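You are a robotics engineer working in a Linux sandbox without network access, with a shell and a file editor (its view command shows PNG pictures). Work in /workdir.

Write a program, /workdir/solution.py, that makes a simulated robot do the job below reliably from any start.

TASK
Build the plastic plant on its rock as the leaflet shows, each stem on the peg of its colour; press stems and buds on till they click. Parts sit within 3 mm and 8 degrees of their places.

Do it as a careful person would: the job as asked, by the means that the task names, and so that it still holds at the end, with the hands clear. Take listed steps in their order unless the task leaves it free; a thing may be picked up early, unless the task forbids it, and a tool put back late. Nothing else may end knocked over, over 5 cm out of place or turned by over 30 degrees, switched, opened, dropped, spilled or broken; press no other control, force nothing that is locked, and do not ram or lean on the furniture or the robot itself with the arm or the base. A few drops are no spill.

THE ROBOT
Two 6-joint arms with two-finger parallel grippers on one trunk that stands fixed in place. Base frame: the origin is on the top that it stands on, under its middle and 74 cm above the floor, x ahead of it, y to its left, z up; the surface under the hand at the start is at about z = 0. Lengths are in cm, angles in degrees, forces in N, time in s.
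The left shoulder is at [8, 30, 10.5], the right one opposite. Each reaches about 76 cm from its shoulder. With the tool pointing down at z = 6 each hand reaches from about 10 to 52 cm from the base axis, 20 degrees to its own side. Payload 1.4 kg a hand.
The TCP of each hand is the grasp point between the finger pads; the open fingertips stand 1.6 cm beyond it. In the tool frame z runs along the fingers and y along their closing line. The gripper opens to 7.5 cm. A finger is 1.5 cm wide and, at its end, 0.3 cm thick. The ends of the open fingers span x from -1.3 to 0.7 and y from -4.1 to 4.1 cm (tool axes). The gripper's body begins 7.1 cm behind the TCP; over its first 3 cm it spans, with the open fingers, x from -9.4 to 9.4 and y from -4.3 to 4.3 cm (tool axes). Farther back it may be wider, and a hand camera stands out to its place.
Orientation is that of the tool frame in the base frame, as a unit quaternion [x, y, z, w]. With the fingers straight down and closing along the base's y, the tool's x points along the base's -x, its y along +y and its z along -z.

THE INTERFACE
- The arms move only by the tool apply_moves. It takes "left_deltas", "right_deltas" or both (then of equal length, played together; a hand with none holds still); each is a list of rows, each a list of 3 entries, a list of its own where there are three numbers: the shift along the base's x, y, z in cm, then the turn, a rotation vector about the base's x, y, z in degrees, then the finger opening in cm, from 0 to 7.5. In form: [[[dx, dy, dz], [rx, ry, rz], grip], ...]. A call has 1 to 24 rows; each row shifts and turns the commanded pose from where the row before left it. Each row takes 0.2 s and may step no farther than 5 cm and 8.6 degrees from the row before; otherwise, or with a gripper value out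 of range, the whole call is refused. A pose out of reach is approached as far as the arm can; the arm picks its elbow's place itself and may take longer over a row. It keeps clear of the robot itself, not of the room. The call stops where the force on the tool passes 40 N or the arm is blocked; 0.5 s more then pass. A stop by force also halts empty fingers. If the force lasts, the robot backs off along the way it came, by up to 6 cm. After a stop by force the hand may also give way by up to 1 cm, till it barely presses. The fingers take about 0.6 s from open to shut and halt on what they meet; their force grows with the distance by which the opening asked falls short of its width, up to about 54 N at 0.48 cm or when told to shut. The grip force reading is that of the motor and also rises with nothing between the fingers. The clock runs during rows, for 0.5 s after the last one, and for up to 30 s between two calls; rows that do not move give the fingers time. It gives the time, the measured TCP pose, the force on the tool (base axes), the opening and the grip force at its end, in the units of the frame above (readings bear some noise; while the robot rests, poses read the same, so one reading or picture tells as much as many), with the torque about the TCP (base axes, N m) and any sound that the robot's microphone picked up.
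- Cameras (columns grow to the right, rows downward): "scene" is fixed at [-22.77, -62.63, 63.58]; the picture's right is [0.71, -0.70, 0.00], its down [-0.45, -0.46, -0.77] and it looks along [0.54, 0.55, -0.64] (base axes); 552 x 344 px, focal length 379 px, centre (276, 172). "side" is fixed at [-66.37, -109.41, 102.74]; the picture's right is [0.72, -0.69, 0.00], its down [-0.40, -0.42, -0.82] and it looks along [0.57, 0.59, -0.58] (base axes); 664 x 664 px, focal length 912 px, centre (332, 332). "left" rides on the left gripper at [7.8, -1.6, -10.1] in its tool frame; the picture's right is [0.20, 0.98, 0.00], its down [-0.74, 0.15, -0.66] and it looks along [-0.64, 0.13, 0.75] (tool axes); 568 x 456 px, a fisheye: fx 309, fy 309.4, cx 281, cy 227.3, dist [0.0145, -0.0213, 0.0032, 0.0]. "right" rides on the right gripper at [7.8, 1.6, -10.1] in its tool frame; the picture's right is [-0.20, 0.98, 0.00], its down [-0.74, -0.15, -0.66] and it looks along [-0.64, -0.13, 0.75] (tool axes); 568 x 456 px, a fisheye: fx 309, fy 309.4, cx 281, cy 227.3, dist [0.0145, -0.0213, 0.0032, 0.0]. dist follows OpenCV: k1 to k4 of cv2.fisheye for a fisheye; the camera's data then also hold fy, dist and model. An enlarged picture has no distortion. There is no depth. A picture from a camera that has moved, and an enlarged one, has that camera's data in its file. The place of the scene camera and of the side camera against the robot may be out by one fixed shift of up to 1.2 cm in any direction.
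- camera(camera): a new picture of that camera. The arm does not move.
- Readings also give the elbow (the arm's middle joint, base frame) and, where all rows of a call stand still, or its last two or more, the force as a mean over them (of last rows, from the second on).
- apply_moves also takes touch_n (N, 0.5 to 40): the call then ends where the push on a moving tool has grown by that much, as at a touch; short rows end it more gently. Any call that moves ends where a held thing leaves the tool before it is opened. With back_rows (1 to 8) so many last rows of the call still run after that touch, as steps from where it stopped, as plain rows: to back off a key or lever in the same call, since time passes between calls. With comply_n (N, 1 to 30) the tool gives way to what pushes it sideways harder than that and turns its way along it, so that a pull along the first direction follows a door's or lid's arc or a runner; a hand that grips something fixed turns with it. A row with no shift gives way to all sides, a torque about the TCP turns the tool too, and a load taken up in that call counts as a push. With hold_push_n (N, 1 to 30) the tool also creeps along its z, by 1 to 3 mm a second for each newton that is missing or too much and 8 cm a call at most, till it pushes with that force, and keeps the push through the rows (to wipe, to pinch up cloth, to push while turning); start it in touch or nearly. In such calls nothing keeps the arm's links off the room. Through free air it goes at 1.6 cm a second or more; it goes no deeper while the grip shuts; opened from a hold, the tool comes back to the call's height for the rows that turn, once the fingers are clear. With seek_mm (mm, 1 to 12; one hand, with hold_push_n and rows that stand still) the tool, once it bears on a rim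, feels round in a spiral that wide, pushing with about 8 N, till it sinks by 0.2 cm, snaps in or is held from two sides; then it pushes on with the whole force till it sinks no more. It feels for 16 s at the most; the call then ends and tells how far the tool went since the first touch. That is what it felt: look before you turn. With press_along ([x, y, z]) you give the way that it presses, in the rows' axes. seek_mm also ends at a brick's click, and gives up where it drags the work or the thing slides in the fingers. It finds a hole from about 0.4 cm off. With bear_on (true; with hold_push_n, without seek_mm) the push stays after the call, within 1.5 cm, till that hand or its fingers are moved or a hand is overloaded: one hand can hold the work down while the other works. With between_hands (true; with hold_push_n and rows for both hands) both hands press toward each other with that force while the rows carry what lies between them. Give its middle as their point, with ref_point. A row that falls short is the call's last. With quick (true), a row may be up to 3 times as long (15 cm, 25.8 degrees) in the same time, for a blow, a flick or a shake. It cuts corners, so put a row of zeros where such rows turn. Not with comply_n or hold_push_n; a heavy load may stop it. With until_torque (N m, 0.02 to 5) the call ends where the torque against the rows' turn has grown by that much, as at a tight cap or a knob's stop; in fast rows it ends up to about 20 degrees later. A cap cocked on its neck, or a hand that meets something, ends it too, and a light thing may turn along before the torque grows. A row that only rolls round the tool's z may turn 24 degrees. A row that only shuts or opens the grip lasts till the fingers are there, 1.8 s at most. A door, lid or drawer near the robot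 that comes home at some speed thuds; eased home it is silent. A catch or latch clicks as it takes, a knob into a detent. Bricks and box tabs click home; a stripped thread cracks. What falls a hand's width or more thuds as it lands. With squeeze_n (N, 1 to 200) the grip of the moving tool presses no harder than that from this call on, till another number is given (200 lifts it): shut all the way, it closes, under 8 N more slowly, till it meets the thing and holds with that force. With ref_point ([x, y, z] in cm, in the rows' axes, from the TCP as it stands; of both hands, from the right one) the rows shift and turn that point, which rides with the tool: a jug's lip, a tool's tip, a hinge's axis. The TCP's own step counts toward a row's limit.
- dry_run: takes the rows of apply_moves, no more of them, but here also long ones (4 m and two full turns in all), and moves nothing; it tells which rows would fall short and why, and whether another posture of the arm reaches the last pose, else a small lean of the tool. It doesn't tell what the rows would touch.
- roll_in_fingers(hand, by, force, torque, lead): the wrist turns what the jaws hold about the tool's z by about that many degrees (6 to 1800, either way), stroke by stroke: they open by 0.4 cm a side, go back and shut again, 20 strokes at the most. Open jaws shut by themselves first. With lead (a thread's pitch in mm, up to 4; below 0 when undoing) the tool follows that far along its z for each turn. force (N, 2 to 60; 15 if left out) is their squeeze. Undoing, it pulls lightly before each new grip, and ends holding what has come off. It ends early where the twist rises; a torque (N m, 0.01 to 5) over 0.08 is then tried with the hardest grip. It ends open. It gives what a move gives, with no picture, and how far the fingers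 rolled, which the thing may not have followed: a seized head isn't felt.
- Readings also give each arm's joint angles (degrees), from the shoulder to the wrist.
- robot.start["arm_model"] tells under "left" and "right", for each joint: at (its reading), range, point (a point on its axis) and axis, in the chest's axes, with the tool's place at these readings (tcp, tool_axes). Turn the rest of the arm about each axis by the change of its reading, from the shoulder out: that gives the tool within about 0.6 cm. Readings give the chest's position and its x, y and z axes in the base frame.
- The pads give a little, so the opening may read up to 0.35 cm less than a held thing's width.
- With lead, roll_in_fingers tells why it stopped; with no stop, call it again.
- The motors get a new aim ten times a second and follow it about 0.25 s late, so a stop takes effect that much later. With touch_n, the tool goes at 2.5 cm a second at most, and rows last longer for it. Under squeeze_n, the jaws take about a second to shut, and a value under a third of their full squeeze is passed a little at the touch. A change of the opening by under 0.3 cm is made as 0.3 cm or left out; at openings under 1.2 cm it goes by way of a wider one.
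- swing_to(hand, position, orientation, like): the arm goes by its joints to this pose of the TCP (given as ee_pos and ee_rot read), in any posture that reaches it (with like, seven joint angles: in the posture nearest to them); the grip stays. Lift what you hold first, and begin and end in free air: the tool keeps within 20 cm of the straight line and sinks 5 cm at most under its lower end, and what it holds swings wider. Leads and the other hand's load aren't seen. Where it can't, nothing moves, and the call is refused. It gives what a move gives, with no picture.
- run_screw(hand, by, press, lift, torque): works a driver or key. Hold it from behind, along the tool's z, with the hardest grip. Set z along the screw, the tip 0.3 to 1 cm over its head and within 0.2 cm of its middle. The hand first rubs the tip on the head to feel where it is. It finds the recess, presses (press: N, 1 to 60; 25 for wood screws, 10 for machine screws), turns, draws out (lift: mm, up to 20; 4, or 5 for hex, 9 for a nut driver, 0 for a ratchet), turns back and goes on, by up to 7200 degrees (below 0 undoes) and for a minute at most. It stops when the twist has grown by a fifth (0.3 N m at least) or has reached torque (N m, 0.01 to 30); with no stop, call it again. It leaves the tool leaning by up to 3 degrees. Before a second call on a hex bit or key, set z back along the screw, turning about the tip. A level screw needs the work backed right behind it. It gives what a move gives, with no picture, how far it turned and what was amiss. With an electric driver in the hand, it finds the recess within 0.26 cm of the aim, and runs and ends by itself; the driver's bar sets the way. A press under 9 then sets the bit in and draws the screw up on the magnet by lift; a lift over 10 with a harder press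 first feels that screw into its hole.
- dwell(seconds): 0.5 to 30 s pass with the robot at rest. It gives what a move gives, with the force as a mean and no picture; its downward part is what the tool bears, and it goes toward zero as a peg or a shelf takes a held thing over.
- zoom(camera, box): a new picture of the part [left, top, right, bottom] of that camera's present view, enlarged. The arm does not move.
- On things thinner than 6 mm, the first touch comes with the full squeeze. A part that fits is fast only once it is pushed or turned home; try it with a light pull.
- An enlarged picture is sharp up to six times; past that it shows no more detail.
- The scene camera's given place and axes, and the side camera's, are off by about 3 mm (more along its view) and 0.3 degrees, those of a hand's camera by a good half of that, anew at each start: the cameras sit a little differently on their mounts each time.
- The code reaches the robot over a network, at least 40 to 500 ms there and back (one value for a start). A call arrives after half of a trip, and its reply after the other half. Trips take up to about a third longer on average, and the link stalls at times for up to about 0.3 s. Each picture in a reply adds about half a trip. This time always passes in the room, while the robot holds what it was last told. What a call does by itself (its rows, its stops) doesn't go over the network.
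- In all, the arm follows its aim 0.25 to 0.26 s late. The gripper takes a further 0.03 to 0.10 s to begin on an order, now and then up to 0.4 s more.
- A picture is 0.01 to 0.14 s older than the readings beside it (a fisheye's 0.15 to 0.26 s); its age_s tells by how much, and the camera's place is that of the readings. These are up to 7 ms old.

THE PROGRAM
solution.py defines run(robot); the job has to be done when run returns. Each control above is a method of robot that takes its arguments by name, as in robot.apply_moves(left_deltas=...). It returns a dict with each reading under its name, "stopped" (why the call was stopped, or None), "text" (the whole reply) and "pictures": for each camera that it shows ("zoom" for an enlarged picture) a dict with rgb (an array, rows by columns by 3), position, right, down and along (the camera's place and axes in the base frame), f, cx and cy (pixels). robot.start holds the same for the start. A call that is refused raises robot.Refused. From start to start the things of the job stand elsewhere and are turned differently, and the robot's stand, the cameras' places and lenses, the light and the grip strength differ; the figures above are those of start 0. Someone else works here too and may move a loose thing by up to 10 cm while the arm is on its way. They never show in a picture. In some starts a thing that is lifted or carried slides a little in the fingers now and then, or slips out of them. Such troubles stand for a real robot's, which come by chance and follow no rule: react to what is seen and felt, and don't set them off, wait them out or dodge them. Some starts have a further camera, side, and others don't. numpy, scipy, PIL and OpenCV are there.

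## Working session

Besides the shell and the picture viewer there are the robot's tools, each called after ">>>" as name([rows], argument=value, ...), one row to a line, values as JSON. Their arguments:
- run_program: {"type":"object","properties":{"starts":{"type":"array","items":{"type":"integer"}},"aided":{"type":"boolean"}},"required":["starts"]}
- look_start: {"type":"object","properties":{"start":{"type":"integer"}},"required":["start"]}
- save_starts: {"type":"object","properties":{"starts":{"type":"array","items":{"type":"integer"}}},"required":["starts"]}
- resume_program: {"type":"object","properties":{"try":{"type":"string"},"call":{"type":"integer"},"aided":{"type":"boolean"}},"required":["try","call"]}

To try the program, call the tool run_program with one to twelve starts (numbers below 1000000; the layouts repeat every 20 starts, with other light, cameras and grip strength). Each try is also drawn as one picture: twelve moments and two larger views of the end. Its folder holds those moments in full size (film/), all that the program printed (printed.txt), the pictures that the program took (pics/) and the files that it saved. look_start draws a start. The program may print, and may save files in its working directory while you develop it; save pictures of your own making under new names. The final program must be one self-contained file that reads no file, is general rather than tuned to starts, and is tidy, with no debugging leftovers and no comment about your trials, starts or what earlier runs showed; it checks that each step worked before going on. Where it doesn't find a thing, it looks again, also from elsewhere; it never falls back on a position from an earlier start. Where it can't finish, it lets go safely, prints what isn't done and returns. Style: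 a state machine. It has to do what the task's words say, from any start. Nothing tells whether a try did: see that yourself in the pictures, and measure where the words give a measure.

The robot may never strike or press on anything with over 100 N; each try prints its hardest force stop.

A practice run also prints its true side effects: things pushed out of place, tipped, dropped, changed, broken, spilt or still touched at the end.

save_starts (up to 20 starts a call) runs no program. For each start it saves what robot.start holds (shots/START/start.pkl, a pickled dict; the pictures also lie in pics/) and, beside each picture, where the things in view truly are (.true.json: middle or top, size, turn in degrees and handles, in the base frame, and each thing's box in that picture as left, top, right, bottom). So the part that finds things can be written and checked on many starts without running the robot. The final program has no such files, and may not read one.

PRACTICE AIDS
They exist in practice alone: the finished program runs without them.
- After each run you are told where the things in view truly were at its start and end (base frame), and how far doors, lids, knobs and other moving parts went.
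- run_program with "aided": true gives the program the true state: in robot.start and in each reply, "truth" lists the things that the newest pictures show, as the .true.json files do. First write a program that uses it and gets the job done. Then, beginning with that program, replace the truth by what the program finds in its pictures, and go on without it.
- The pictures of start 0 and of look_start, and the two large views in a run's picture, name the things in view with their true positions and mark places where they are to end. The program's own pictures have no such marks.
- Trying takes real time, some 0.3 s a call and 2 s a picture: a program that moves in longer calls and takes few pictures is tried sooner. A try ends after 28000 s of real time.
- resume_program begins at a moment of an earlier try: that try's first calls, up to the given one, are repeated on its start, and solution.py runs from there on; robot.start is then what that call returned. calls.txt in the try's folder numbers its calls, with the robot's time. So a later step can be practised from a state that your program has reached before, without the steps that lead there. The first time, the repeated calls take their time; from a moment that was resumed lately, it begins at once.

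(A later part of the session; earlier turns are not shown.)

```bash
cd /workdir; cat src/d_plan.py
```

```text
# --------------------------------------------------------------------------------------------
# What stands where, and ways between it

FIXED_POSTS = [(0, 0, 6, 70), (6, 30, 4.5, 13), (6, -30, 4.5, 13)]  # trunk and arm bases
CLUTTER_HEIGHT = 8.0   # of whatever stands beside the work
VERGES = (6.5, 20.0)   # how far beside the work a low hand may go: as a rule, and if it must
LEAFLET_SLOPE = 0.45
PARKED = (0, 20, 22, 30)
TRAVEL_GAP, WORK_GAP = 2.0, 0.7
HOVER = 1.5


@dataclass(eq=False)
class Part:
    kind: Kind
    pose: Pose

    @property
    def middle(self):
        return self.pose.along(self.kind.height / 2)

    def posts(self):
        """Upright cylinders (x, y, radius, top) that enclose the part."""
        lean = norm(self.pose.axis[:2])
        ends = np.linspace(self.kind.height, 0, int(self.kind.height * lean) + 2)
        return [(x, y, self.kind.radius, z + self.kind.radius * lean)
                for x, y, z in map(self.pose.along, ends)]


class Scene:
    """What is known of the table."""

    def __init__(self):
        self.loose = []
        self.vacant = []    # flat places that rings were taken from
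        self.rock = None    # at the middle peg's foot, x toward the white peg
        self.built = {stem: [] for stem in PLANT}
        self.bounds = None  # of the work: its back, right and left
        self.verge = VERGES[0]

    def enclose(self):
        """Widens the bounds of the work to hold the rock and all loose parts."""
        places = np.array([self.rock @ [x, 0, 0] for x in (-9, 9)] + [part.middle for part in self.loose])
        back, right, left = self.bounds or (0, np.inf, -np.inf)
        self.bounds = (max(back, places[:, 0].max() + 3.5), min(right, places[:, 1].min()),
                       max(left, places[:, 1].max()))

    def seat(self, stem, level):
        """Where the part belongs that has so many parts under it."""
        return self.rock @ Pose([PEG_PLACES[stem], 0, HUB_HEIGHT * level], turn(2, STAGGER * (level - 1)))

    def spike(self, stem):
        """The tip that the next part goes on, and the shape that shows under it."""
        level = len(self.built[stem])
        length = STEM_LENGTH[stem] - HUB_HEIGHT * level if level else PEG_HEIGHT
        shape = Shape(rod_piece(0, length)) if level else PEG
        return self.seat(stem, level).shifted(UP * length), shape.placed(Pose(-UP * length))

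    def fitted(self, stems=PLANT):
        return [Part(kind, self.seat(stem, level))
                for stem in stems for level, kind in enumerate(self.built[stem])]

    def posts(self, but=None):
        """Upright cylinders round everything but one loose part or one stem of the plant."""
        parts = [part for part in self.loose if part is not but]
        parts += self.fitted([stem for stem in PLANT if stem != but])
        posts = FIXED_POSTS + [post for part in parts for post in part.posts()]
        if self.rock:
            posts += [(*(self.rock @ [x, 0, 0])[:2], 4.5, ROCK_TOP) for x in (-7, -3.5, 0, 3.5, 7)]
        return np.array(posts, float)

    def gaps(self, points, posts):
        """How far each point is from the posts, the leaflet and whatever is beside the work."""
        x, y, z = points.T
        across = np.hypot(x[:, None] - posts[:, 0], y[:, None] - posts[:, 1]) - posts[:, 2]
        gaps = np.maximum(across, z[:, None] - posts[:, 3]).min(1)
        if self.bounds is None:
            return np.minimum(gaps, np.maximum(z - max(STEM_LENGTH.values()) - 1, 24 - x))
        back, right, left = self.bounds
        beside = np.maximum(np.minimum(y - right, left - y) + self.verge, z - CLUTTER_HEIGHT)
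        return np.minimum.reduce([gaps, beside, back + LEAFLET_SLOPE * z - x, z + 0.3])


def block(low, high, step):
    """Points on the faces of a box."""
    grid = np.stack(np.meshgrid(*[np.linspace(a, b, int((b - a) / step) + 2)
                                  for a, b in zip(low, high)]), -1).reshape(-1, 3)
    return grid[((grid == low) | (grid == high)).any(1)]


def backward(tool):
    """The level direction in which the fingers come off an upright rod."""
    return unit(np.cross(UP, tool.R[:, 1]))


def fingers(width):
    """The fingers in the tool's frame."""
    tip = [(0.72, 1.62, 0.32), (-0.58, 1.62, 0.32), (-4.5, -2.8, 1.3), (0.72, -2.8, 1.3)]
    root = tip[2:] + [(-9.4, -5.3, 2.5), (-9.4, -6.0, 2.5), (0.72, -6.0, 2.5)]
    return Shape(*[np.array([[x, side * (width / 2 + thickness * face), z]
                             for x, z, thickness in outline for face in (0, 1)])
                   for side in (1, -1) for outline in (tip, root)])


def palm(width):
    half = max(4.6, width / 2 + 3.2)
    return np.array([-9.9, -half, -10]), np.array([1.5, half, -6])


@lru_cache
def hand_spheres(sign, width):
    """Spheres (x, y, z, radius) in the tool's frame that stand for the hand."""
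    edges = [np.linspace(piece[i], piece[i - 2], 6) for piece in fingers(width).pieces
             for i in range(len(piece))]
    camera = block([6.3, 1.6 * sign - 2, -13], [9.6, 1.6 * sign + 2, -8.3], 2.0)
    groups = ((np.concatenate(edges), 0.0), (block(*palm(width), 2.0), 0.6), (camera, 0.6),
              (np.linspace([6, 0, -12], [0, 0, -14], 4), 1.5),
              (np.linspace([-4.4, 0, -12], [-4.4, 0, -20], 3), 4.0))
    return np.concatenate([np.c_[points, np.full(len(points), radius)] for points, radius in groups])


@dataclass
class Plan:
    arm: Arm
    part: Part
    tool: Pose         # the grasp
    spot: Pose = None  # where the part is first put down, if it cannot go straight to its stem


class Planner:
    """Checks postures against the scene and finds routes. A load is a Part in the tool's frame."""

    def __init__(self, rig, scene):
        self.rig, self.scene = rig, scene

    @staticmethod
    def body(arm, q, width, load=None):
        """Centres and radii of spheres for the hand, its load and the links; and the hand's count."""
        tool, places, _ = arm.chain(q)
        hand = hand_spheres(arm.sign, round(width))
        points, radii = hand[:, :3], hand[:, 3]
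        if load:
            corners = load.pose @ load.kind.shape.corners[::len(load.kind.shape.corners) // 40]
            points, radii = np.r_[points, corners], np.r_[radii, np.zeros(len(corners))]
        links = np.concatenate([np.linspace(places[i + 1], places[i], 6, endpoint=False) for i in (1, 2, 3)])
        return np.r_[tool @ points, np.delete(links, [4, 5], 0)], np.r_[radii, np.full(16, 4.0)], len(hand)

    def gauge(self, arm, width, load=None, but=None, other=None):
        """A function that tells how much room the arm has at given joint angles.

        other: the other arm's (joint angles, finger opening, load), if not as it is now.
        """
        second = self.rig.other(arm)
        centres, sizes, _ = self.body(second, *(other or (second.joints, second.width)))
        tree, posts = cKDTree(centres), self.scene.posts(but)

        def room(q):
            points, radii, count = self.body(arm, q, width, load)
            distance, nearest = tree.query(points, distance_upper_bound=14)
            apart = distance - np.r_[sizes, 0][nearest] - 1.0
            upper_arm = np.linspace(*arm.chain(q)[1][1:3], 10)
            own = norm(points[:count, None] - upper_arm, axis=-1).min() - 4.5
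            return min((np.minimum(self.scene.gaps(points, posts), apart) - radii).min(), own)
        return room

    def route(self, arm, goal, load=None, narrow=0.0):
        """Joint angles to pass on a clear way to the goal, or None.

        So far from its ends (narrow) the way may stay as tight as it is there.
        """
        room = self.gauge(arm, arm.opening, load)
        nodes = [arm.joints, goal]
        ends = [(arm.forward(q).p, min(room(q), TRAVEL_GAP) - 0.4) for q in nodes]
        for q in nodes[:2]:
            nodes += [arm.raised(q, height) for height in (4, 9, 16)]
            nodes += [arm.posture(q[0], *place) for place in (PARKED[1:], (30, 30, 50))]
            nodes += [arm.solve(arm.forward(q).shifted(backward(arm.forward(q)) * 7 + UP * 3))]
        nodes = [q for i, q in enumerate(nodes) 
                 if i < 2 or (q is not None and (q > JOINT_LIMITS[:, 0] + 3).all())]
        places = [arm.forward(q).p for q in nodes]

        def length(i, j):
            return norm(places[i] - places[j]) + 0.15 * abs(nodes[i] - nodes[j]).sum() + 2

        def clear(i, j):
            for q in np.linspace(nodes[i], nodes[j], int(length(i, j) / 1.5) + 2):
                p = arm.forward(q).p
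                if room(q) < min(TRAVEL_GAP, *(gap + 0.15 * max(0, norm(p - end) - narrow)
                                               for end, gap in ends)):
                    return False
            return True

        queue, reached = [(0.0, 0.0, [0])], set()
        while queue:
            _, cost, path = heapq.heappop(queue)
            if path[-1] in reached or (len(path) > 1 and not clear(*path[-2:])):
                continue
            if path[-1] == 1:
                return [nodes[i] for i in path[1:]]
            reached.add(path[-1])
            for i in set(range(len(nodes))) - reached:
                further = cost + length(path[-1], i)
                heapq.heappush(queue, (further + (i != 1) * length(i, 1), further, path + [i]))
        return None

    def go(self, arm, goal, load=None):
        path = None if goal is None else self.route(arm, goal, load) or self.route(arm, goal, load, 14.0)
        if path is None:
            raise NoWay("there is no clear way for the %s arm" % arm.side)
        self.rig.move({arm: path})

    def park(self, arm, load=None):
        goal = arm.posture(*PARKED)
        if abs(goal - arm.joints).max() > 5:
            self.go(arm, goal, load)

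    def parked(self, arm):
        return arm.posture(*PARKED), 7.5

    def fits(self, arm, tool, width, load=None, but=None):
        """Joint angles for a pose that is in reach and clear while the other arm is parked."""
        q = arm.solve(tool)
        if q is not None and self.gauge(arm, width, load, but, self.parked(self.rig.other(arm)))(q) > WORK_GAP:
            return q
        return None

    def stand_off(self, arm, tool, width):
        """Joint angles from which a straight way leads to a grasp, clear of the part."""
        room = self.gauge(arm, width, other=self.parked(self.rig.other(arm)))
        for distance, height in ((0, 3.5), (0, 5), (3, 3.5), (6, 2.5), (8, 2.5), (3, 9)):
            q = arm.solve(tool.shifted(backward(tool) * distance + UP * height))
            if q is not None and room(q) > 1.0:
                return q
        return None

    def placings(self, arm, load, stem):
        """(turn from the arm's own plane, tool pose) that put the load's mouth on the stem's tip."""
        tip, period = self.scene.spike(stem)[0], load.kind.period or 12.0
        tool = tip @ load.pose.inverse()
        askew = wrap(bearing(tool.R[:, 1]) - 90 - bearing(tip.p - arm.base))
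        turns = sorted(wrap(askew, period) + period * np.arange(-3, 4), key=abs)
        return [(angle, tool.turned(turn(2, angle - askew), tip.p)) for angle in turns]

    def placing(self, arm, load, stem, askew=45.0):
        """Joint angles to hover over the stem's tip with and those for the watching arm, or None."""
        width = load.kind.grip_width
        for tool in (tool for angle, tool in self.placings(arm, load, stem) if abs(angle) < askew):
            q = self.fits(arm, tool.shifted(UP * HOVER), width, load, stem)
            if (q is not None and arm.solve(tool.shifted(UP * (HOVER + 1.5))) is not None
                    and self.fits(arm, tool.shifted(-UP * 1.2), width + 1.5, but=stem) is not None):
                watch = self.watch(self.rig.other(arm), stem, q, load)
                if watch is not None:
                    return q, watch
        return None

    def watch(self, eye, stem, carrier_q, load):
        """Joint angles from which the free hand's camera sees the stem's tip across the other's view."""
        carrier, tip = self.rig.other(eye), self.scene.spike(stem)[0].p
        centres, radii, count = self.body(carrier, carrier_q, load.kind.opening)
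        rooms = [self.gauge(eye, 7.5, other=(carrier.raised(carrier_q, height), load.kind.opening, load))
                 for height in (0, 5, 10)]
        posts = self.scene.posts(stem)
        facing = bearing(carrier.forward(carrier_q).R[:, 1]) - 90
        slopes = (30, 26, 34, 22) if load.kind.period else (15, 20, 10, 26)  # leaves glare when seen flat
        options = [(rank + abs(distance - 24) / 3 + abs(aside) / 15, slope, distance, aside)
                   for rank, slope in enumerate(slopes) for distance in (24, 27, 30, 33)
                   for aside in range(-45, 46, 15)]
        for _, slope, distance, aside in sorted(options):
            yaw = bearing(tip - eye.base) + aside
            camera = tip - turn(2, yaw) @ turn(1, slope) @ [distance, 0, 0]
            R = leaning(yaw, 74 - slope)
            q = eye.solve(Pose(camera - R @ eye.mount.p, R))
            if (q is None or camera[2] < 9.5 or not 55 < abs(wrap(yaw - facing)) < 125
                    or any(room(q) < TRAVEL_GAP for room in rooms)):
                continue
            sight = np.linspace(camera, tip, 25)[:-2]
            hand_gaps = norm(sight[:, None] - centres[:count], axis=-1) - radii[:count]
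            if self.scene.gaps(sight, posts).min() > 0.8 and hand_gaps.min() > 0.7:
                return q
        return None

    def grasps(self, part):
        """Ways to take a part, the handiest first: (cost, arm, tool pose)."""
        kind, options = part.kind, []
        for arm in self.rig.arms:
            radial = bearing(part.pose.p - arm.base)
            reach = abs(norm((part.pose.p - arm.base)[:2]) - 32) / 10
            if part.pose.tilt < 45:
                depth = 1.0 if kind.form == "ring" else 0.6
                ways = [(abs(pitch - 22) / 5 + abs(aside) / 40, turn(2, radial + aside), pitch)
                        for pitch in (22, 30, 38, 12, 0, -15, -25, -32) for aside in range(-54, 55, 6)]
            else:
                depth, along = 1.2, turn(2, bearing(part.pose.axis))
                ways = [(pitch / 20, along, pitch) for pitch in (58, 68, 85)]
                ways += [(5 + pitch / 20, along @ turn(2, 180), -pitch) for pitch in (65, 85)]
            for cost, heading, pitch in ways:
                R = swing(UP, part.pose.axis) @ heading @ leaning(0, pitch)
                options.append((cost + reach, arm, Pose(part.pose.along(kind.grip_height) - R @ [0.05, 0, depth], R)))
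        return options

    def can_take(self, arm, part, tool):
        return (self.fits(arm, tool, part.kind.opening, but=part) is not None
                and arm.solve(tool.shifted(UP * 3)) is not None
                and self.stand_off(arm, tool, part.kind.opening) is not None)

    def direct(self, parts, stem):
        """The best plan that takes one of these parts straight to the stem, or None."""
        options = []
        for part in parts:
            for cost, arm, tool in self.grasps(part):
                load = Part(part.kind, tool.inverse() @ part.pose)
                if arm.solve(tool) is not None:
                    askew = abs(self.placings(arm, load, stem)[0][0]) if part.kind.period else 0
                    distance = norm((self.scene.spike(stem)[0].p - arm.base)[:2])
                    options.append((cost + askew / 15 + distance / 10, Plan(arm, part, tool), load))
        for _, plan, load in sorted(options, key=lambda option: option[0]):
            if self.placing(plan.arm, load, stem, 25.0) and self.can_take(plan.arm, plan.part, plan.tool):
                return plan
        return None

    def set_downs(self, arm, part, load):
        """Poses in which the arm can put a part down, lying as it lay."""
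        rest = (part.pose @ part.kind.shape.corners)[:, 2].min()
        posts = self.scene.posts(part)
        for place in self.scene.vacant + [np.r_[part.middle[:2], rest]]:
            if self.scene.gaps(place[None] + UP, posts)[0] < min(part.kind.radius + 1, 1.2):
                continue
            for angle in (0, 30, -30, 60, -60, 90, -90, 120, -120, 150, -150):
                pose = part.pose.turned(turn(2, angle), part.middle).shifted(place - [*part.middle[:2], rest])
                if self.can_take(arm, part, pose @ load.pose.inverse()):
                    yield pose

    def indirect(self, parts, stem):
        """A plan that first puts one of these parts where it can be taken properly, or None."""
        for part in parts:
            grasps = sorted(self.grasps(part), key=lambda option: option[0])
            for _, arm, tool in islice((g for g in grasps if self.can_take(g[1], part, g[2])), 3):
                for pose in self.set_downs(arm, part, Part(part.kind, tool.inverse() @ part.pose)):
                    if self.direct([Part(part.kind, pose)], stem):
                        return Plan(arm, part, tool, pose)
        return None

    def plan(self, parts, stem):
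        for self.scene.verge in VERGES:
            plan = self.direct(parts, stem) or self.indirect(parts, stem)
            if plan:
                return plan
        raise NoWay("no hand can take the part")
```

```bash
cd /workdir; cat src/e_find.py
```

```text
# --------------------------------------------------------------------------------------------
# Finding things

CELL = 0.25
SIGHT = 40.0  # how far from the camera's foot point parts are looked for
GROUND = np.stack(np.meshgrid(np.arange(5, 58, CELL), np.arange(-64, 64, CELL), [0.0]), -1)[:, :, 0]
LOOKOUTS = [(45, 24, 22, 20), (0, 24, 22, 20), (-20, 16, 13, -6), (-45, 24, 22, 20), (45, 16, 13, -6),
            (85, 24, 22, 20), (20, 30, 28, 35), (60, 28, 20, 45), (-75, 16, 13, -6)]


def overhead(view, colour, height):
    """Map of the table: how much the picture shows this colour at this height over each cell."""
    return sample(view.tint(colour) * (view.covered == 0), view.project(GROUND + UP * height))


def peaks(score, least, count, apart):
    """The cells where a map is highest, at least so far apart."""
    score, found = score.astype(np.float32), []
    while len(found) < count and score.max() > least:
        column, row = cv2.minMaxLoc(score)[3]
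        found.append(GROUND[row, column])
        cv2.circle(score, (column, row), int(apart / CELL), 0, -1)
    return found


def patches(view, colour, radius, height):
    """Map of lone patches of about this radius."""
    tint = overhead(view, colour, height)
    _, labels, stats, _ = cv2.connectedComponentsWithStats(np.uint8(tint > 0.2))
    tint *= (stats[:, cv2.CC_STAT_AREA] * CELL ** 2 < 6 * radius ** 2 + 12)[labels]
    return blur(tint, 0.5 * radius / CELL) - blur(tint, 1.5 * radius / CELL)


def uprights(view, colour):
    """Map of thin upright bars on a wider foot of this colour."""
    foot = cv2.erode(overhead(view, colour, 1.2), np.ones((3, 3)))
    seen = foot > 0.3
    if not seen.any():
        return foot * 0
    feet = GROUND[seen]
    across = unit(np.cross(feet - view.pose.p, UP))
    side = view.project(feet + 3 * UP + across) - view.project(feet + 3 * UP)

    def bar(height, half):
        pixels = view.project(feet + UP * height)
        middle = sample(view.log, pixels)
        left, right = (middle - sample(view.log, pixels + s * half * side) for s in (1, -1))
        if colour == "white":
            left, right = np.maximum(left, 0), np.maximum(right, 0)
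        return ramp(np.sqrt(np.maximum(0, (left * right).sum(-1))), 0.04, 0.22)

    score = np.zeros(seen.shape, np.float32)
    score[seen] = bar(1.2, 1.2) * np.mean([bar(height, 0.55) for height in np.linspace(3, 7.5, 7)], 0)
    return score * foot


def hints(view, kind):
    """Places near the camera and in plain view where a wide picture suggests a part of this kind."""
    if kind.form == "stem":
        places = peaks(uprights(view, kind.colour), 0.3, 3, 2.5)
    else:
        places = peaks(patches(view, kind.colour, kind.radius, 1.3), 0.1, 6, 1.6 * kind.radius + 0.5)
    bulk = lathe((0.8 * kind.radius, 0.5), (0.8 * kind.radius, min(kind.height, 5)), sides=8)
    return [place for place in places if norm((place - view.pose.p)[:2]) < SIGHT
            and view.bares(place + bulk) > 0.8]


def rock_hints(view):
    """Poses of the rock that a wide picture suggests: a brown disc between a white and a black."""
    light = sample(view.log.mean(-1), view.project(GROUND + UP * ROCK_TOP))
    contrast = blur(light, 0.6 / CELL) - blur(light, 2.0 / CELL)
    maps = {stem: cv2.dilate(blur(overhead(view, stem, ROCK_TOP), 0.5 / CELL) * ramp(contrast, 0, full),
                             np.ones((5, 5))) for stem, full in (("white", 0.15), ("black", -0.3))}
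    found = []
    for middle in peaks(patches(view, "brown", 1.35, ROCK_TOP), 0.12, 4, 3):
        rocks = [Pose(middle + UP * ROCK_TOP, turn(2, yaw)) for yaw in range(0, 360, 3)]
        scores = 1.0
        for stem, tint in maps.items():
            places = np.array([rock @ [PEG_PLACES[stem], 0, 0] for rock in rocks])
            scores = scores * sample(tint, (places - GROUND[0, 0])[:, :2] / CELL)
        found.append((scores.max(), rocks[scores.argmax()]))
    return [rock for score, rock in sorted(found, key=lambda entry: -entry[0]) if score > 0.12]


def resting(kind, place):
    """The ways in which a part may rest on the table with its middle over a place."""
    upright = Pose(place + UP * TRAY_FLOOR)
    if kind.form == "ring":
        return spun(upright, kind.period, 6.0)
    if kind.form == "stem":
        return [upright]
    lying = Pose(place + [-1.6, 0, TRAY_FLOOR + 0.65], turn(1, 82))
    return [upright] + [lying.turned(turn(2, yaw), place) for yaw in range(0, 360, 15)]


def settled(pose):
    """The pose set upright, if it nearly is."""
    return pose.turned(swing(pose.axis, UP)) if pose.tilt < 9 else pose


@dataclass(eq=False)
class Sighting:
    """A thing as a hand's camera saw it; its place follows the arm's calibration."""
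    kind: Kind
    arm: Arm
    motors: np.ndarray
    local: Pose  # in the tool's frame

    @property
    def distance(self):
        return norm(self.local.p - self.arm.mount.p)

    def grounded(self):
        """The pose slid along the line of sight onto its floor, and by how much that raised it."""
        tool = self.arm.forward(self.motors + self.arm.offsets)
        pose = tool @ self.local
        floor = ROCK_TOP if self.kind.form == "disc" else TRAY_FLOOR
        rise = floor - (pose @ self.kind.shape.corners)[:, 2].min()
        sight = pose.p - tool @ self.arm.mount.p
        return pose.shifted(sight * rise / sight[2]), rise

    @property
    def pose(self):
        return self.grounded()[0]


def calibrate(arms, sightings):
    """Fits the joints' zero offsets so that rings lie flat and all sightings of a thing agree."""
    places = {s: s.pose.p for s in sightings}
    pairs = [(a, b) for a, b in combinations(sightings, 2) if a.kind is b.kind
             and (a.kind.form == "disc" or norm(places[a] - places[b]) < 3)]
    flat = [s for s in sightings if s.kind.period and s.pose.tilt < 12]
    drifts = [arm.jacobian(arm.posture(0, 30, 6, 10))[:3] for arm in arms]

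    def misfit(offsets):
        for arm, own in zip(arms, offsets.reshape(2, 6)):
            arm.offsets = own.copy()
        seen = {s: s.grounded() for s in sightings}
        errors = [[0.0], *(np.r_[np.degrees(seen[s][0].axis[:2]) / 1.0, seen[s][1] / 0.7] for s in flat),
                  *((seen[a][0].p - seen[b][0].p)[:2] / 0.5 for a, b in pairs)]
        errors = np.concatenate(errors)
        return np.r_[errors / (1 + errors ** 2 / 4) ** 0.25, offsets / 2.5,
                     np.concatenate([drift @ arm.offsets for drift, arm in zip(drifts, arms)]) / 0.35]

    misfit(least_squares(misfit, np.concatenate([arm.offsets for arm in arms]), ftol=1e-3).x)


class Finder:
    """Looks for the parts and the rock with the hands' cameras."""

    def __init__(self, rig, scene, planner):
        self.rig, self.scene, self.planner = rig, scene, planner
        self.sightings = []
        self.calibrated = False

    def look(self, arm, point=None, radius=None):
        """A picture with the hand's own fingers and body marked as hiding what is behind them."""
        view = self.rig.look(arm, point, radius)
        view.cover(fingers(arm.width), arm.tool)
        view.cover(Shape(block(*palm(arm.width), 3.0)), arm.tool)
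        return view

    def inspect(self, arm, kind, guesses, reach):
        """The best fit of a loose part near the guesses, from an enlarged picture."""
        height = min(kind.height / 2, 2.5)
        view = self.look(arm, guesses[0].along(height), max(kind.radius, height) + reach)
        if kind.form == "stem":
            guesses = rocked(view, guesses[0], 9)
        found = match(view, kind.shape, kind.colour, guesses, reach, (1.0, 5.0 if kind.period else 2.0))
        if kind.period and 0.4 < found.quality < 0.8:
            tipped = [pose.turned(rotation(turn(2, yaw) @ [16, 0, 0]))
                      for yaw in range(0, 360, 60) for pose in spun(found.pose, 16, 8.0)]
            again = match(view, kind.shape, kind.colour, tipped, 1.0, (1.0, 6.0))
            found = max(found, again, key=lambda m: m.quality)
        return found

    def inspect_load(self, arm, load):
        """Measures how the part sits in the fingers."""
        kind, guess = load.kind, arm.tool @ load.pose
        for reach, span in ((0.8, 8), (2.0, 40)):
            view = self.look(arm, guess.along(min(kind.height / 2, 1.5)), max(kind.radius, 2.2) + reach)
            guesses = spun(guess, span) if kind.period else rocked(view, guess, span)
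            found = match(view, kind.shape, kind.colour, guesses, reach, (0.4 * reach, span / 4))
            note("load %.2f" % found.quality, found.pose.p - guess.p, arm.width)
            if found.quality > 0.6:
                load.pose = arm.tool.inverse() @ found.pose
                return
        raise Trouble("the part is not seen in the fingers")

    def inspect_seat(self, arm, part):
        """The best fit of a part near its place on the plant."""
        self.planner.go(arm, arm.overlooking(part.pose.p))
        kind = part.kind
        view = self.look(arm, part.pose.along(1.0), max(kind.radius, 2.0) + 1.5)
        guesses = spun(part.pose, kind.period) if kind.period else rocked(view, part.pose, 6)
        return match(view, kind.shape, kind.colour, guesses, 1.3)

    @staticmethod
    def sighting(arm, kind, pose):
        return Sighting(kind, arm, arm.motors.copy(), arm.tool.inverse() @ pose)

    def inspect_rock(self, arm, guess):
        """Notes the rock's three discs, if they are there."""
        view = self.look(arm, guess.p, 10.0)
        fits = {stem: match(view, DISCS[stem].shape, stem, [guess @ Pose([x, 0, 0])], 2.0, (1.0, 2.0))
                for stem, x in PEG_PLACES.items()}
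        discs = [self.sighting(arm, DISCS[stem], fit.pose) for stem, fit in fits.items()]
        rock = self.rock_from(discs)
        sound = all(fits[stem].quality > 0.45 and norm(rock @ [PEG_PLACES[stem], 0, 0] - disc.pose.p) < 1.0
                    for stem, disc in zip(fits, discs))
        self.sightings += discs * sound
        return sound

    @staticmethod
    def rock_from(sightings):
        places = {stem: [s.pose.p for s in sightings if s.kind is disc] for stem, disc in DISCS.items()}
        if not places["white"]:
            return None
        places = {stem: np.mean(seen, 0) for stem, seen in places.items()}
        return Pose(np.mean(list(places.values()), 0), turn(2, bearing(places["white"] - places["black"])))

    def parts(self):
        """The loose parts, each as it was seen from nearest by."""
        parts = []
        for seen in sorted(self.sightings, key=lambda s: s.distance):
            part = Part(seen.kind, settled(seen.pose))
            if seen.kind.form != "disc" and all(
                    other.kind is not part.kind or norm(other.middle - part.middle) > 4 for other in parts):
                parts.append(part)
        return parts

    def missing(self, wanted):
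        return Counter(wanted) - Counter(part.kind for part in self.parts())

    def untried(self, arm, form, least):
        """Whether calibration still lacks sightings of this form by this arm."""
        return not self.calibrated and sum(s.arm is arm and s.kind.form == form for s in self.sightings) < least

    def scan(self, arm, wanted):
        """Notes what the arm sees of the rock and of the wanted kinds from where it is."""
        view = self.look(arm)
        if not self.scene.fitted():
            any(self.inspect_rock(arm, guess) for guess in rock_hints(view)[:2])
        rock = self.rock_from(self.sightings) or self.scene.rock
        for x in PEG_PLACES.values() if rock else ():
            view.cover(Shape(lathe((2.2, 0), (2.2, 1))), rock @ Pose([x, 0, 0]))
        for part in self.scene.fitted():
            view.cover(Shape(part.kind.shape.corners), part.pose)
        for kind in sorted(set(wanted), key=lambda kind: (kind.form == "bud", kind.form, kind.colour)):
            for place in hints(view, kind):
                known = any(norm((part.middle - place)[:2]) < (4.5 if part.kind is kind else 2.0)
                            for part in self.parts())
                if (kind in self.missing(wanted) and not known) or (kind.period and self.untried(arm, "ring", 4)):
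                    self.note(arm, kind, self.inspect(arm, kind, resting(kind, place), 1.8))

    def note(self, arm, kind, found):
        """Keeps a good fit of something that rests on the table and is not on the plant."""
        seen = self.sighting(arm, kind, found.pose)
        fitted = any(norm((part.pose.p - found.pose.p)[:2]) < 2 for part in self.scene.fitted())
        if found.quality > (0.68 if kind.period else 0.8) and abs(seen.grounded()[1]) < 5 and not fitted:
            self.sightings.append(seen)

    def lookouts(self):
        """The arms and postures to look from: round the table, and once at the rock."""
        for lookout in LOOKOUTS:
            for arm in self.rig.arms:
                yield arm, arm.posture(*lookout)
            for arm in self.rig.arms:
                rock = self.rock_from(self.sightings)
                if rock and self.untried(arm, "disc", 6):
                    yield arm, arm.overlooking(rock.p)

    def survey(self, wanted):
        """Looks round till the rock and all wanted parts are found, or all lookouts are used."""
        self.sightings = []
        for arm, posture in self.lookouts():
            try:
                self.planner.park(self.rig.other(arm))
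                self.planner.go(arm, posture)
            except NoWay:
                continue
            self.scan(arm, wanted)
            if not self.calibrated:
                calibrate(self.rig.arms, self.sightings)
            self.scene.rock = self.rock_from(self.sightings) or self.scene.rock
            if self.scene.rock and not self.missing(wanted) and not any(
                    self.untried(arm, "disc", 3) or self.untried(arm, "ring", 2) for arm in self.rig.arms):
                break
        self.calibrated = self.scene.rock is not None
        self.scene.loose = self.parts()
```

```bash
cd /workdir; cat src/f_job.py; cat dev/dbg.py
```

```text
# --------------------------------------------------------------------------------------------
# Watching a part over its stem

@dataclass
class Fix:
    """What the cameras tell of a held part and the tip that it is to go on."""
    shift: np.ndarray  # from the part's mouth to the tip
    lean: np.ndarray   # the rotation vector that would make their axes agree


def triangulate(views, parts, tips):
    """Joins the fits in the carrier's and the watcher's pictures. Only differences within one
    picture count, so that the errors in the cameras' places drop out."""
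    across = [unit(np.cross(tip.p - view.pose.p, tip.axis)) for view, tip in zip(views, tips)]
    upward = unit(np.cross(across[1], tips[1].p - views[1].pose.p))
    apart = [tip.p - part.p for part, tip in zip(parts, tips)]
    shift = np.linalg.solve(across + [upward], [across[0] @ apart[0], across[1] @ apart[1], upward @ apart[1]])
    lean = np.linalg.solve([np.cross(part.axis, n) for part, n in zip(parts, across)] + [parts[0].axis],
                           [-np.degrees(n @ part.axis) for part, n in zip(parts, across)] + [0])
    return Fix(shift, lean)


class Tracker:
    """Follows a held part and its stem's tip in the cameras of the carrying and the watching hand."""

    def __init__(self, rig, scene, arm, load, stem):
        self.rig, self.arm, self.eye, self.load, self.stem = rig, arm, rig.other(arm), load, stem
        self.tip, self.spike = scene.spike(stem)  # as the watcher sees it
        self.own_tip = self.tip                   # as the carrier does
        self.parallax = np.zeros(3)               # from the carrier's sight of a thing to the watcher's
        self.doubt = 1.8                          # of these, in cm

    def find_tip(self):
        view = self.rig.look(self.eye, self.tip.p - UP, 5.0)
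        found = match(view, self.spike, self.stem, rocked(view, self.tip, 3), 2.5, (0.7, 1.5))
        if found.quality < 0.7:
            raise Trouble("the %s stem's place is not in sight" % self.stem)
        self.parallax = found.pose.p - self.tip.p
        self.tip = found.pose

    def fit_load(self, arm, reach):
        """A picture from one hand's camera with the held part covered, and the part's pose in it."""
        kind = self.load.kind
        guess = (self.arm.tool @ self.load.pose).shifted(self.parallax * (arm is self.eye))
        view = self.rig.look(arm, guess.p - UP * 0.5, max(kind.radius + 0.4, 2.6) + max(0, self.doubt - 0.8))
        jaws = fingers(self.arm.width).placed(self.load.pose.inverse())
        guesses = spun(guess, 8) if kind.period else rocked(view, guess, 6)
        found = match(view, kind.shape, kind.colour, guesses, reach, (0.2 + reach / 3, 1.5), jaws)
        if found.quality < 0.45:
            raise Trouble("the %s hand's camera does not see the part" % arm.side)
        view.cover(kind.shape, found.pose)
        view.cover(jaws, found.pose)
        return view, found.pose

    def fit_tip(self, view, guess):
        found = match(view, self.spike, self.stem, rocked(view, guess, 3), self.doubt, (0.5, 1.5))
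        if found.quality < 0.55:
            raise Trouble("the %s stem's tip is not in sight" % self.stem)
        return found.pose

    def fix(self):
        own_view, own = self.fit_load(self.arm, 0.5)
        self.load.pose = self.arm.tool.inverse() @ own
        side_view, side = self.fit_load(self.eye, self.doubt)
        self.parallax = side.p - own.p
        if not self.load.kind.period:
            self.tip = self.fit_tip(side_view, self.tip)
        fix = triangulate([own_view, side_view], [own, side], [self.fit_tip(own_view, self.own_tip), self.tip])
        self.own_tip, self.doubt = Pose(own.p + fix.shift), 0.7
        return fix

    def depth(self):
        """How far the part's mouth is under the tip."""
        view, side = self.fit_load(self.eye, 1.0)
        seen = view.project(np.array([side.p, self.tip.p, self.tip.p - UP]))
        down = seen[2] - seen[1]
        return (seen[0] - seen[1]) @ down / (down @ down)


# --------------------------------------------------------------------------------------------
# The job

SQUEEZE = {"ring": 20, "stem": 200, "bud": 200}
LEAN_LIMIT = {"ring": 2.5, "stem": 2.5, "bud": 4.5}
PRESS_FORCES = range(5, 33, 3)
TRIES = 7  # for each step


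class State(Enum):
    SURVEY = auto()
    CHOOSE = auto()
    APPROACH = auto()
    GRASP = auto()
    SET_DOWN = auto()
    CARRY = auto()
    ALIGN = auto()
    INSERT = auto()
    PRESS = auto()
    RELEASE = auto()
    CHECK = auto()
    RECOVER = auto()
    DONE = auto()


class Job:
    """The state machine. Each state is the method of its name and returns the next state."""

    def __init__(self, robot):
        self.rig, self.scene = Rig(robot), Scene()
        self.planner = Planner(self.rig, self.scene)
        self.finder = Finder(self.rig, self.scene, self.planner)
        self.steps, self.given_up = list(STEPS), []
        self.plan = self.load = self.tracker = None
        self.mishaps = 0

    def run(self):
        state = State.SURVEY
        while state is not State.DONE:
            try:
                state = getattr(self, state.name.lower())()
            except (Trouble, self.rig.robot.Refused) as trouble:
                print("%s: %s" % (state.name.lower(), trouble))
                self.mishaps += 1
                state = State.RECOVER if self.mishaps < TRIES + 4 else State.DONE
        for stem in PLANT:
            left = [colour + " " + KINDS[colour].form for at, colour in self.given_up + self.steps if at == stem]
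            if left:
                print("not done at the %s peg: %s" % (stem, ", ".join(left)))

    @property
    def stem(self):
        return self.steps[0][0]

    @property
    def kind(self):
        return KINDS[self.steps[0][1]]

    @property
    def arm(self):
        return self.plan.arm

    @property
    def mouth(self):
        return self.arm.tool @ self.load.pose.p

    def holding(self):
        return self.load is not None and abs(self.arm.width - self.kind.grip_width) < 0.4

    def park(self):
        for arm in sorted(self.rig.arms, key=lambda arm: self.plan is not None and arm is not self.arm):
            self.planner.park(arm)

    def survey(self):
        self.finder.survey([KINDS[colour] for _, colour in self.steps])
        if self.scene.rock is None:
            raise Trouble("the rock is not in sight")
        self.scene.enclose()
        return State.CHOOSE

    def choose(self):
        if not self.steps:
            self.park()
            return State.DONE
        parts = [part for part in self.scene.loose if part.kind is self.kind]
        if not parts:
            raise Trouble("no %s %s is in sight" % (self.kind.colour, self.kind.form))
        self.plan = self.planner.plan(parts, self.stem)
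        return State.APPROACH

    def approach(self):
        """Goes near the part and looks at it afresh."""
        arm, part, kind = self.arm, self.plan.part, self.kind
        self.planner.park(self.rig.other(arm))
        arm.opening = kind.opening
        self.planner.go(arm, self.planner.stand_off(arm, self.plan.tool, kind.opening))
        found = self.finder.inspect(arm, kind, [part.pose] + resting(kind, part.middle * [1, 1, 0]), 2.5)
        if found.quality < 0.62:
            raise Trouble("the part is not where it was")
        before, part.pose = part.pose, settled(found.pose)
        tool = self.plan.tool.turned(swing(before.axis, part.pose.axis), before.p)
        self.plan.tool = tool.shifted(part.pose.p - before.p)
        if norm(part.pose.p - before.p) > 2.5 or angle_between(before.axis, part.pose.axis) > 15:
            self.mishaps += 1
            return State.CHOOSE
        return State.GRASP

    def grasp(self):
        arm, part, kind = self.arm, self.plan.part, self.kind
        self.rig.descend(arm, self.plan.tool, np.zeros(3), 2.2, 0.15)
        self.rig.grip(arm, 0, SQUEEZE[kind.form])
        self.load = Part(kind, arm.tool.inverse() @ part.pose)
        if not self.holding():
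            raise Trouble("the fingers did not close on the part")
        self.scene.loose.remove(part)
        if kind.period and part.pose.tilt < 1:
            self.scene.vacant.append(part.pose.p)
        self.rig.glide(arm, arm.tool.shifted(UP * 3))
        self.finder.inspect_load(arm, self.load)
        return State.SET_DOWN if self.plan.spot else State.CARRY

    def set_down(self):
        arm, tool = self.arm, self.plan.spot @ self.load.pose.inverse()
        self.planner.go(arm, arm.solve(tool.shifted(UP * 3), 0.0), self.load)
        self.rig.descend(arm, tool, self.load.pose.p, 1.5, 0.3)
        self.scene.loose.append(Part(self.kind, self.plan.spot))
        self.let_go()
        return State.CHOOSE if self.mishaps < TRIES else State.RECOVER

    def let_go(self):
        """Opens the fingers and draws them off the part."""
        arm, opening = self.arm, self.kind.opening
        self.rig.grip(arm, opening)
        self.load = None
        clear = self.planner.stand_off(arm, arm.tool, opening)
        self.rig.glide(arm, arm.tool.shifted(UP * 4) if clear is None else arm.forward(clear))

    def carry(self):
        arm, eye = self.arm, self.rig.other(self.arm)
        self.planner.park(arm, self.load)
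        self.finder.inspect_load(arm, self.load)
        placing = self.planner.placing(arm, self.load, self.stem)
        if placing is None:
            raise NoWay("the part cannot go on its stem as it is held")
        hover, watch = placing
        eye.opening = 7.5
        self.planner.go(eye, watch)
        self.tracker = Tracker(self.rig, self.scene, arm, self.load, self.stem)
        self.tracker.find_tip()
        self.planner.go(arm, arm.raised(hover, 1.5), self.load)
        self.rig.move({arm: [hover]})
        return State.ALIGN

    def align(self):
        """Steers the part till lowering it by the shoulder brings its mouth on the tip."""
        arm = self.arm
        for attempt in range(12):
            fix = self.tracker.fix()
            point, tip = self.load.pose.p, self.mouth + fix.shift
            shifts = arm.split(self.mouth, fix.shift)[1]
            miss, gap = norm(shifts[0] + shifts[1]), min(-fix.shift[2], -shifts[2, 2])
            room = 0.35 + 2.5 * abs(arm.jacobian(arm.joints, tip)[2, WRIST_PITCH])
            note("align", attempt, fix.shift, fix.lean[:2].round(1), "miss %.2f gap %.2f" % (miss, gap))
            straight = norm(fix.lean) < LEAN_LIMIT[self.kind.form] + 0.15 * attempt
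            if straight and miss < 0.06 + 0.005 * attempt and 0 < gap < room + 0.9:
                self.target = tip
                return State.INSERT
            if straight and miss < 0.6 and room - 0.3 < gap < room + 0.9:
                self.rig.steer(arm, point, tip, 0.04)
            else:
                goal = arm.tool.turned(rotation(fix.lean * (not straight)), self.mouth).shifted(fix.shift)
                if gap < 0.3:
                    self.rig.nod(arm, arm.raised(arm.joints, 1.0 - gap))
                self.rig.descend(arm, goal, point, room + 1.2, 0.1, room + 0.2)
        raise Trouble("the part does not come to rest over the tip")

    def insert(self):
        """Lowers the part onto the tip and sees that it has gone over it."""
        arm = self.arm
        self.rig.clicked = False
        for depth in (0.6, 1.1):
            self.rig.lower(arm, self.load.pose.p, self.target - UP * depth)
            seen = self.tracker.depth()
            note("insert", depth, "%.2f" % seen, arm.force)
            if seen > 0.22:
                break
        else:
            self.rig.nod(arm, arm.raised(arm.joints, 1.0))
            self.mishaps += 1
            note("!! rests on the tip")
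            return State.ALIGN if self.mishaps < TRIES else State.RECOVER
        if self.kind.form != "ring":
            return State.PRESS
        self.rig.lower(arm, self.load.pose.p, self.mouth - UP * (1.0 - seen))
        return State.RELEASE

    def press(self):
        """Pushes ever harder till the part clicks."""
        arm, start = self.arm, self.arm.tool
        for force in PRESS_FORCES:
            if not self.rig.clicked:
                self.rig.press(arm, start, self.load.pose.p, -UP, force)
                note("press", force, arm.tool.p - start.p, arm.force, arm.width)
        self.rig.relax(arm)
        note("pressed %.2f" % self.tracker.depth())
        if not self.rig.clicked:
            raise Trouble("the part did not click")
        return State.RELEASE

    def release(self):
        self.scene.built[self.stem].append(self.kind)
        self.let_go()
        return State.CHECK

    def check(self):
        """Looks whether the part sits in its place."""
        arm, part = self.arm, self.scene.fitted([self.stem])[-1]
        self.planner.park(self.rig.other(arm))
        found = self.finder.inspect_seat(arm, part)
        note("check %.2f" % found.quality, found.pose.p - part.pose.p,
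             "spin %.0f" % wrap(bearing(found.pose.R[:, 0]) - bearing(part.pose.R[:, 0]), part.kind.period or 1))
        self.steps.pop(0)
        self.mishaps = 0
        return State.CHOOSE

    def recover(self):
        """Gets clear and tries again; after too many tries it leaves that stem as it is."""
        if self.holding():
            self.rig.glide(self.arm, self.arm.tool.shifted(UP * 3))
            self.planner.park(self.rig.other(self.arm))
            if self.mishaps >= TRIES:
                self.plan.spot = self.plan.part.pose.shifted([-2.5 * (self.kind.form == "stem"), 0, 0])
            return State.SET_DOWN if self.plan.spot else State.CARRY
        if self.load:
            self.let_go()
        if self.mishaps >= TRIES and self.steps:
            stem, self.mishaps = self.stem, 0
            self.given_up += [step for step in self.steps if step[0] == stem]
            self.steps = [step for step in self.steps if step[0] != stem]
            return State.CHOOSE
        return State.SURVEY


def run(robot):
    Job(robot).run()

# ---------------- development only ----------------
import pickle, os, time
np.set_printoptions(precision=2,suppress=True,linewidth=200)
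LOG=[]; VIEWS=[]; _n=[0]
def _draw(view,shape,pose,hidden,col):
    pts,_=view.outline(shape,pose,hidden,2.0)
    if len(pts):
        u=np.round(view.project(pose@pts)).astype(int); view.dbg[u[:,1],u[:,0]]=col
_vinit=View.__init__
def _vi(self,picture,pose):
    _vinit(self,picture,pose); self.dbg=picture['rgb'].copy(); _n[0]+=1; self.n=_n[0]
    self.meta={k:(v if k!='rgb' else v.shape) for k,v in picture.items()}
    VIEWS.append(dict(n=self.n,meta=self.meta,cam=(pose.p,pose.R)))
    os.makedirs('v',exist_ok=True); cv2.imwrite(f'v/raw_{self.n:03d}.png',picture['rgb'][...,::-1])
View.__init__=_vi
_match=match
def match(view,shape,colour,guesses,reach,spread=(0.7,3.0),hidden=None,tries=3):
    m=_match(view,shape,colour,guesses,reach,spread,hidden,tries)
    _draw(view,shape,m.pose,hidden,(255,0,255) if colour not in('purple','pink','red') else (0,255,0))
    view.k=getattr(view,'k',0)+1
    if view.k<8: cv2.putText(view.dbg,f'{view.n} {colour} {m.quality:.2f}',(3,16*view.k),0,.55,(255,255,0),1)
    cv2.imwrite(f'v/fit_{view.n:03d}.jpg',view.dbg[...,::-1],[1,92])
    P=lambda p:(p.p,p.R)
    LOG.append(dict(n=view.n,meta=view.meta,cam=P(view.pose),colour=colour,pieces=shape.pieces if len(shape.pieces)<5 else None,guesses=[P(g) for g in guesses],reach=reach,spread=spread,hidden=hidden.pieces if hidden else None,pose=P(m.pose),q=m.quality))
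    return m
_send=Rig.send
MOVES=[]; REP=[]
def _s(self,aims,rest=0,**o):
    b={a.side:(a.aim.copy(),a.motors.copy()) for a in aims}
    try: _send(self,aims,rest,**o)
    finally:
        for a in aims: MOVES.append(dict(side=a.side,aim0=b[a.side][0],m0=b[a.side][1],aims=np.array(aims[a]),aim=a.aim.copy(),m=a.motors.copy(),force=a.force.copy(),width=a.width,n=_n[0]))
Rig.send=_s
_T=[0]; _NF=open(os.devnull,'w')
def note(*a): print(f'[{_T[0]:.0f} #{_n[0]}]',*a,file=_NF,flush=True)
def _trace(name):
    f=getattr(Job,name)
    def g(self):
        note(name.upper(),*(self.steps[0] if self.steps and name in('approach',) else ()),*((self.arm.side,self.plan.part.pose.p,'pitch %.0f'%np.degrees(np.arcsin(-(swing(self.plan.part.pose.axis,UP)@self.plan.tool.R)[2,0])),'spot' if self.plan.spot else '') if name=='approach' else ()))
        return f(self)
    setattr(Job,name,g)
if 'Job' in globals():
    for _s_ in State:
        if _s_.name!='DONE': _trace(_s_.name.lower())
_print=print; _NP=[0]
def print(*a,**k):
    _NP[0]+='file' not in k
    if 'file' in k or _NP[0]<6 or _NF.name==os.devnull or a[0].startswith(('not done','real')): _print(*a,**k)
    if 'file' not in k: _print(f'[{_T[0]:.0f} #{_n[0]}] !!',*a,file=_NF,flush=True)
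_SKIP=('left_','right_','chest','t:')
def _wrap_robot(robot):
    am=robot.apply_moves
    def f(**kw):
        r=am(**kw); _T[0]=r['t']; REP.append({k:v for k,v in r.items() if k not in('pictures','text')}); ex=[l for l in r['text'].split('\n') if not(l.startswith(_SKIP) or 'joints allow' in l) and l.strip()]
        if ex or r['stopped']: note('   >>',r['stopped'],ex)
        return r
    class W:
        def __getattr__(s,k): return f if k=='apply_moves' else getattr(robot,k)
    return W()
_run=run
def run(robot):
    global _NF
    t=time.time(); _NF=open('log.txt','w')
    try: _run(_wrap_robot(robot))
    finally:
        pickle.dump(REP,open('rep.pkl','wb')); pickle.dump(LOG,open('fits.pkl','wb')); pickle.dump(MOVES,open('moves.pkl','wb')); pickle.dump(VIEWS,open('views.pkl','wb')); print('real time',round(time.time()-t),'cpu',round(time.process_time()))
```

```bash
cd /workdir; ls runs | tail -8; cat dev/lg.py; cat dev/m3.py; cat dev/ed.py; grep -n "APPROACH" runs/024_start15/log.txt | tail -12
```

```text
022_start6
022_start7
023_start2
023_start6
024_start0
024_start15
024_start2
024_start6
# compact per-step summary of logs: lg.py RUN [starts]
import sys,glob,re
for d in sorted(glob.glob(f'/workdir/runs/{int(sys.argv[1]):03d}_*'),key=lambda r:int(r.split('start')[1])):
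    s=d.split('start')[1]
    if sys.argv[2:] and s not in sys.argv[2:]: continue
    out=[]; cur=None
    for l in open(d+'/log.txt'):
        m=re.match(r'\[(\d+) #(\d+)\] (.*)',l)
        if not m: continue
        t,n,x=m.groups(); w=x.split()
        if w[0]=='APPROACH': out.append(f' | {w[2][:2]}>{w[1][:2]}{w[3][0].upper()}{x.split("pitch ")[1].split()[0]}{"*" if "spot" in x else ""}#{n} ')
        elif w[0]=='align': out.append('a')
        elif w[0]=='insert': out.append(f'i{w[2]} ')
        elif w[0]=='press': out.append('p')
        elif w[0]=='pressed': out.append(f'={w[1]} ')
        elif w[0]=='check': out.append(f'c{w[1]}' if float(w[1])<.6 else '')
        elif w[0]=='!!': out.append(f' <{x[3:48]} #{n}> ')
        elif w[0]=='SURVEY': out.append(' SURVEY')
        elif w[0]=='>>' and 'snap' not in x: out.append(f' <{x[:90]}> ')
    print(s,''.join(out),'\n')
import sys,glob,cv2,numpy as np,os
# usage: m3.py cols size RUN:start:n,n,n-n ...   (r suffix on n = raw)
cols,S=int(sys.argv[1]),int(sys.argv[2]); ims=[]
for a in sys.argv[3:]:
    r,s,ns=a.split(':'); run=glob.glob(f'/workdir/runs/{int(r):03d}_start{s}')[0]
    for t in ns.split(','):
        raw=t.endswith('r'); b=t.rstrip('r').split('-')
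        for n in range(int(b[0]),int(b[-1])+1):
            fs=[f for f in ([] if raw else [f'{run}/v/fit_{n:03d}.jpg'])+[f'{run}/v/raw_{n:03d}.png'] if os.path.exists(f)]
            if not fs: continue
            im=cv2.imread(fs[0]); k=S/max(im.shape[:2]); im=cv2.resize(im,None,fx=k,fy=k,interpolation=cv2.INTER_AREA)
            o=np.zeros((S,S,3),np.uint8); o[:im.shape[0],:im.shape[1]]=im[:S,:S]
            cv2.putText(o,f's{s} #{n}',(3,S-6),0,.5,(0,255,255),1); ims.append(o)
while len(ims)%cols: ims.append(ims[0]*0)
cv2.imwrite('/workdir/tmp/m.png',np.vstack([np.hstack(ims[i:i+cols]) for i in range(0,len(ims),cols)]))
def sub(path,*pairs):
    s=open('/workdir/'+path).read()
    for a,b in pairs:
        assert s.count(a)==1,(path,a,s.count(a))
        s=s.replace(a,b)
    open('/workdir/'+path,'w').write(s)
198:[936 #175] APPROACH white red right [27.   -9.44  0.4 ] pitch 22 
212:[999 #185] APPROACH black red left [ 34.28 -17.32   0.4 ] pitch 30 
226:[1074 #195] APPROACH brown red right [ 26.01 -26.13   0.41] pitch 30 
240:[1151 #205] APPROACH white yellow right [34.1  -9.32  0.4 ] pitch 22 
254:[1207 #215] APPROACH black yellow left [ 27.12 -17.46   0.41] pitch 22 
269:[1294 #227] APPROACH brown yellow right [ 34.39 -25.33   0.4 ] pitch 30 
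285:[1401 #241] APPROACH white orange right [ 40.65 -27.02   0.41] pitch 22 
325:[1550 #260] APPROACH black purple right [ 39.36 -17.49   1.31] pitch -85 spot
331:[1592 #265] APPROACH black purple right [ 41.55 -16.33   1.01] pitch -65 spot
336:[1633 #267] APPROACH black purple right [25.69 -8.38  1.14] pitch 58 
357:[1732 #280] APPROACH brown pink right [ 41.73 -21.65   1.4 ] pitch -85 spot
362:[1774 #282] APPROACH brown pink right [25.63 -8.39  1.53] pitch 58 
```

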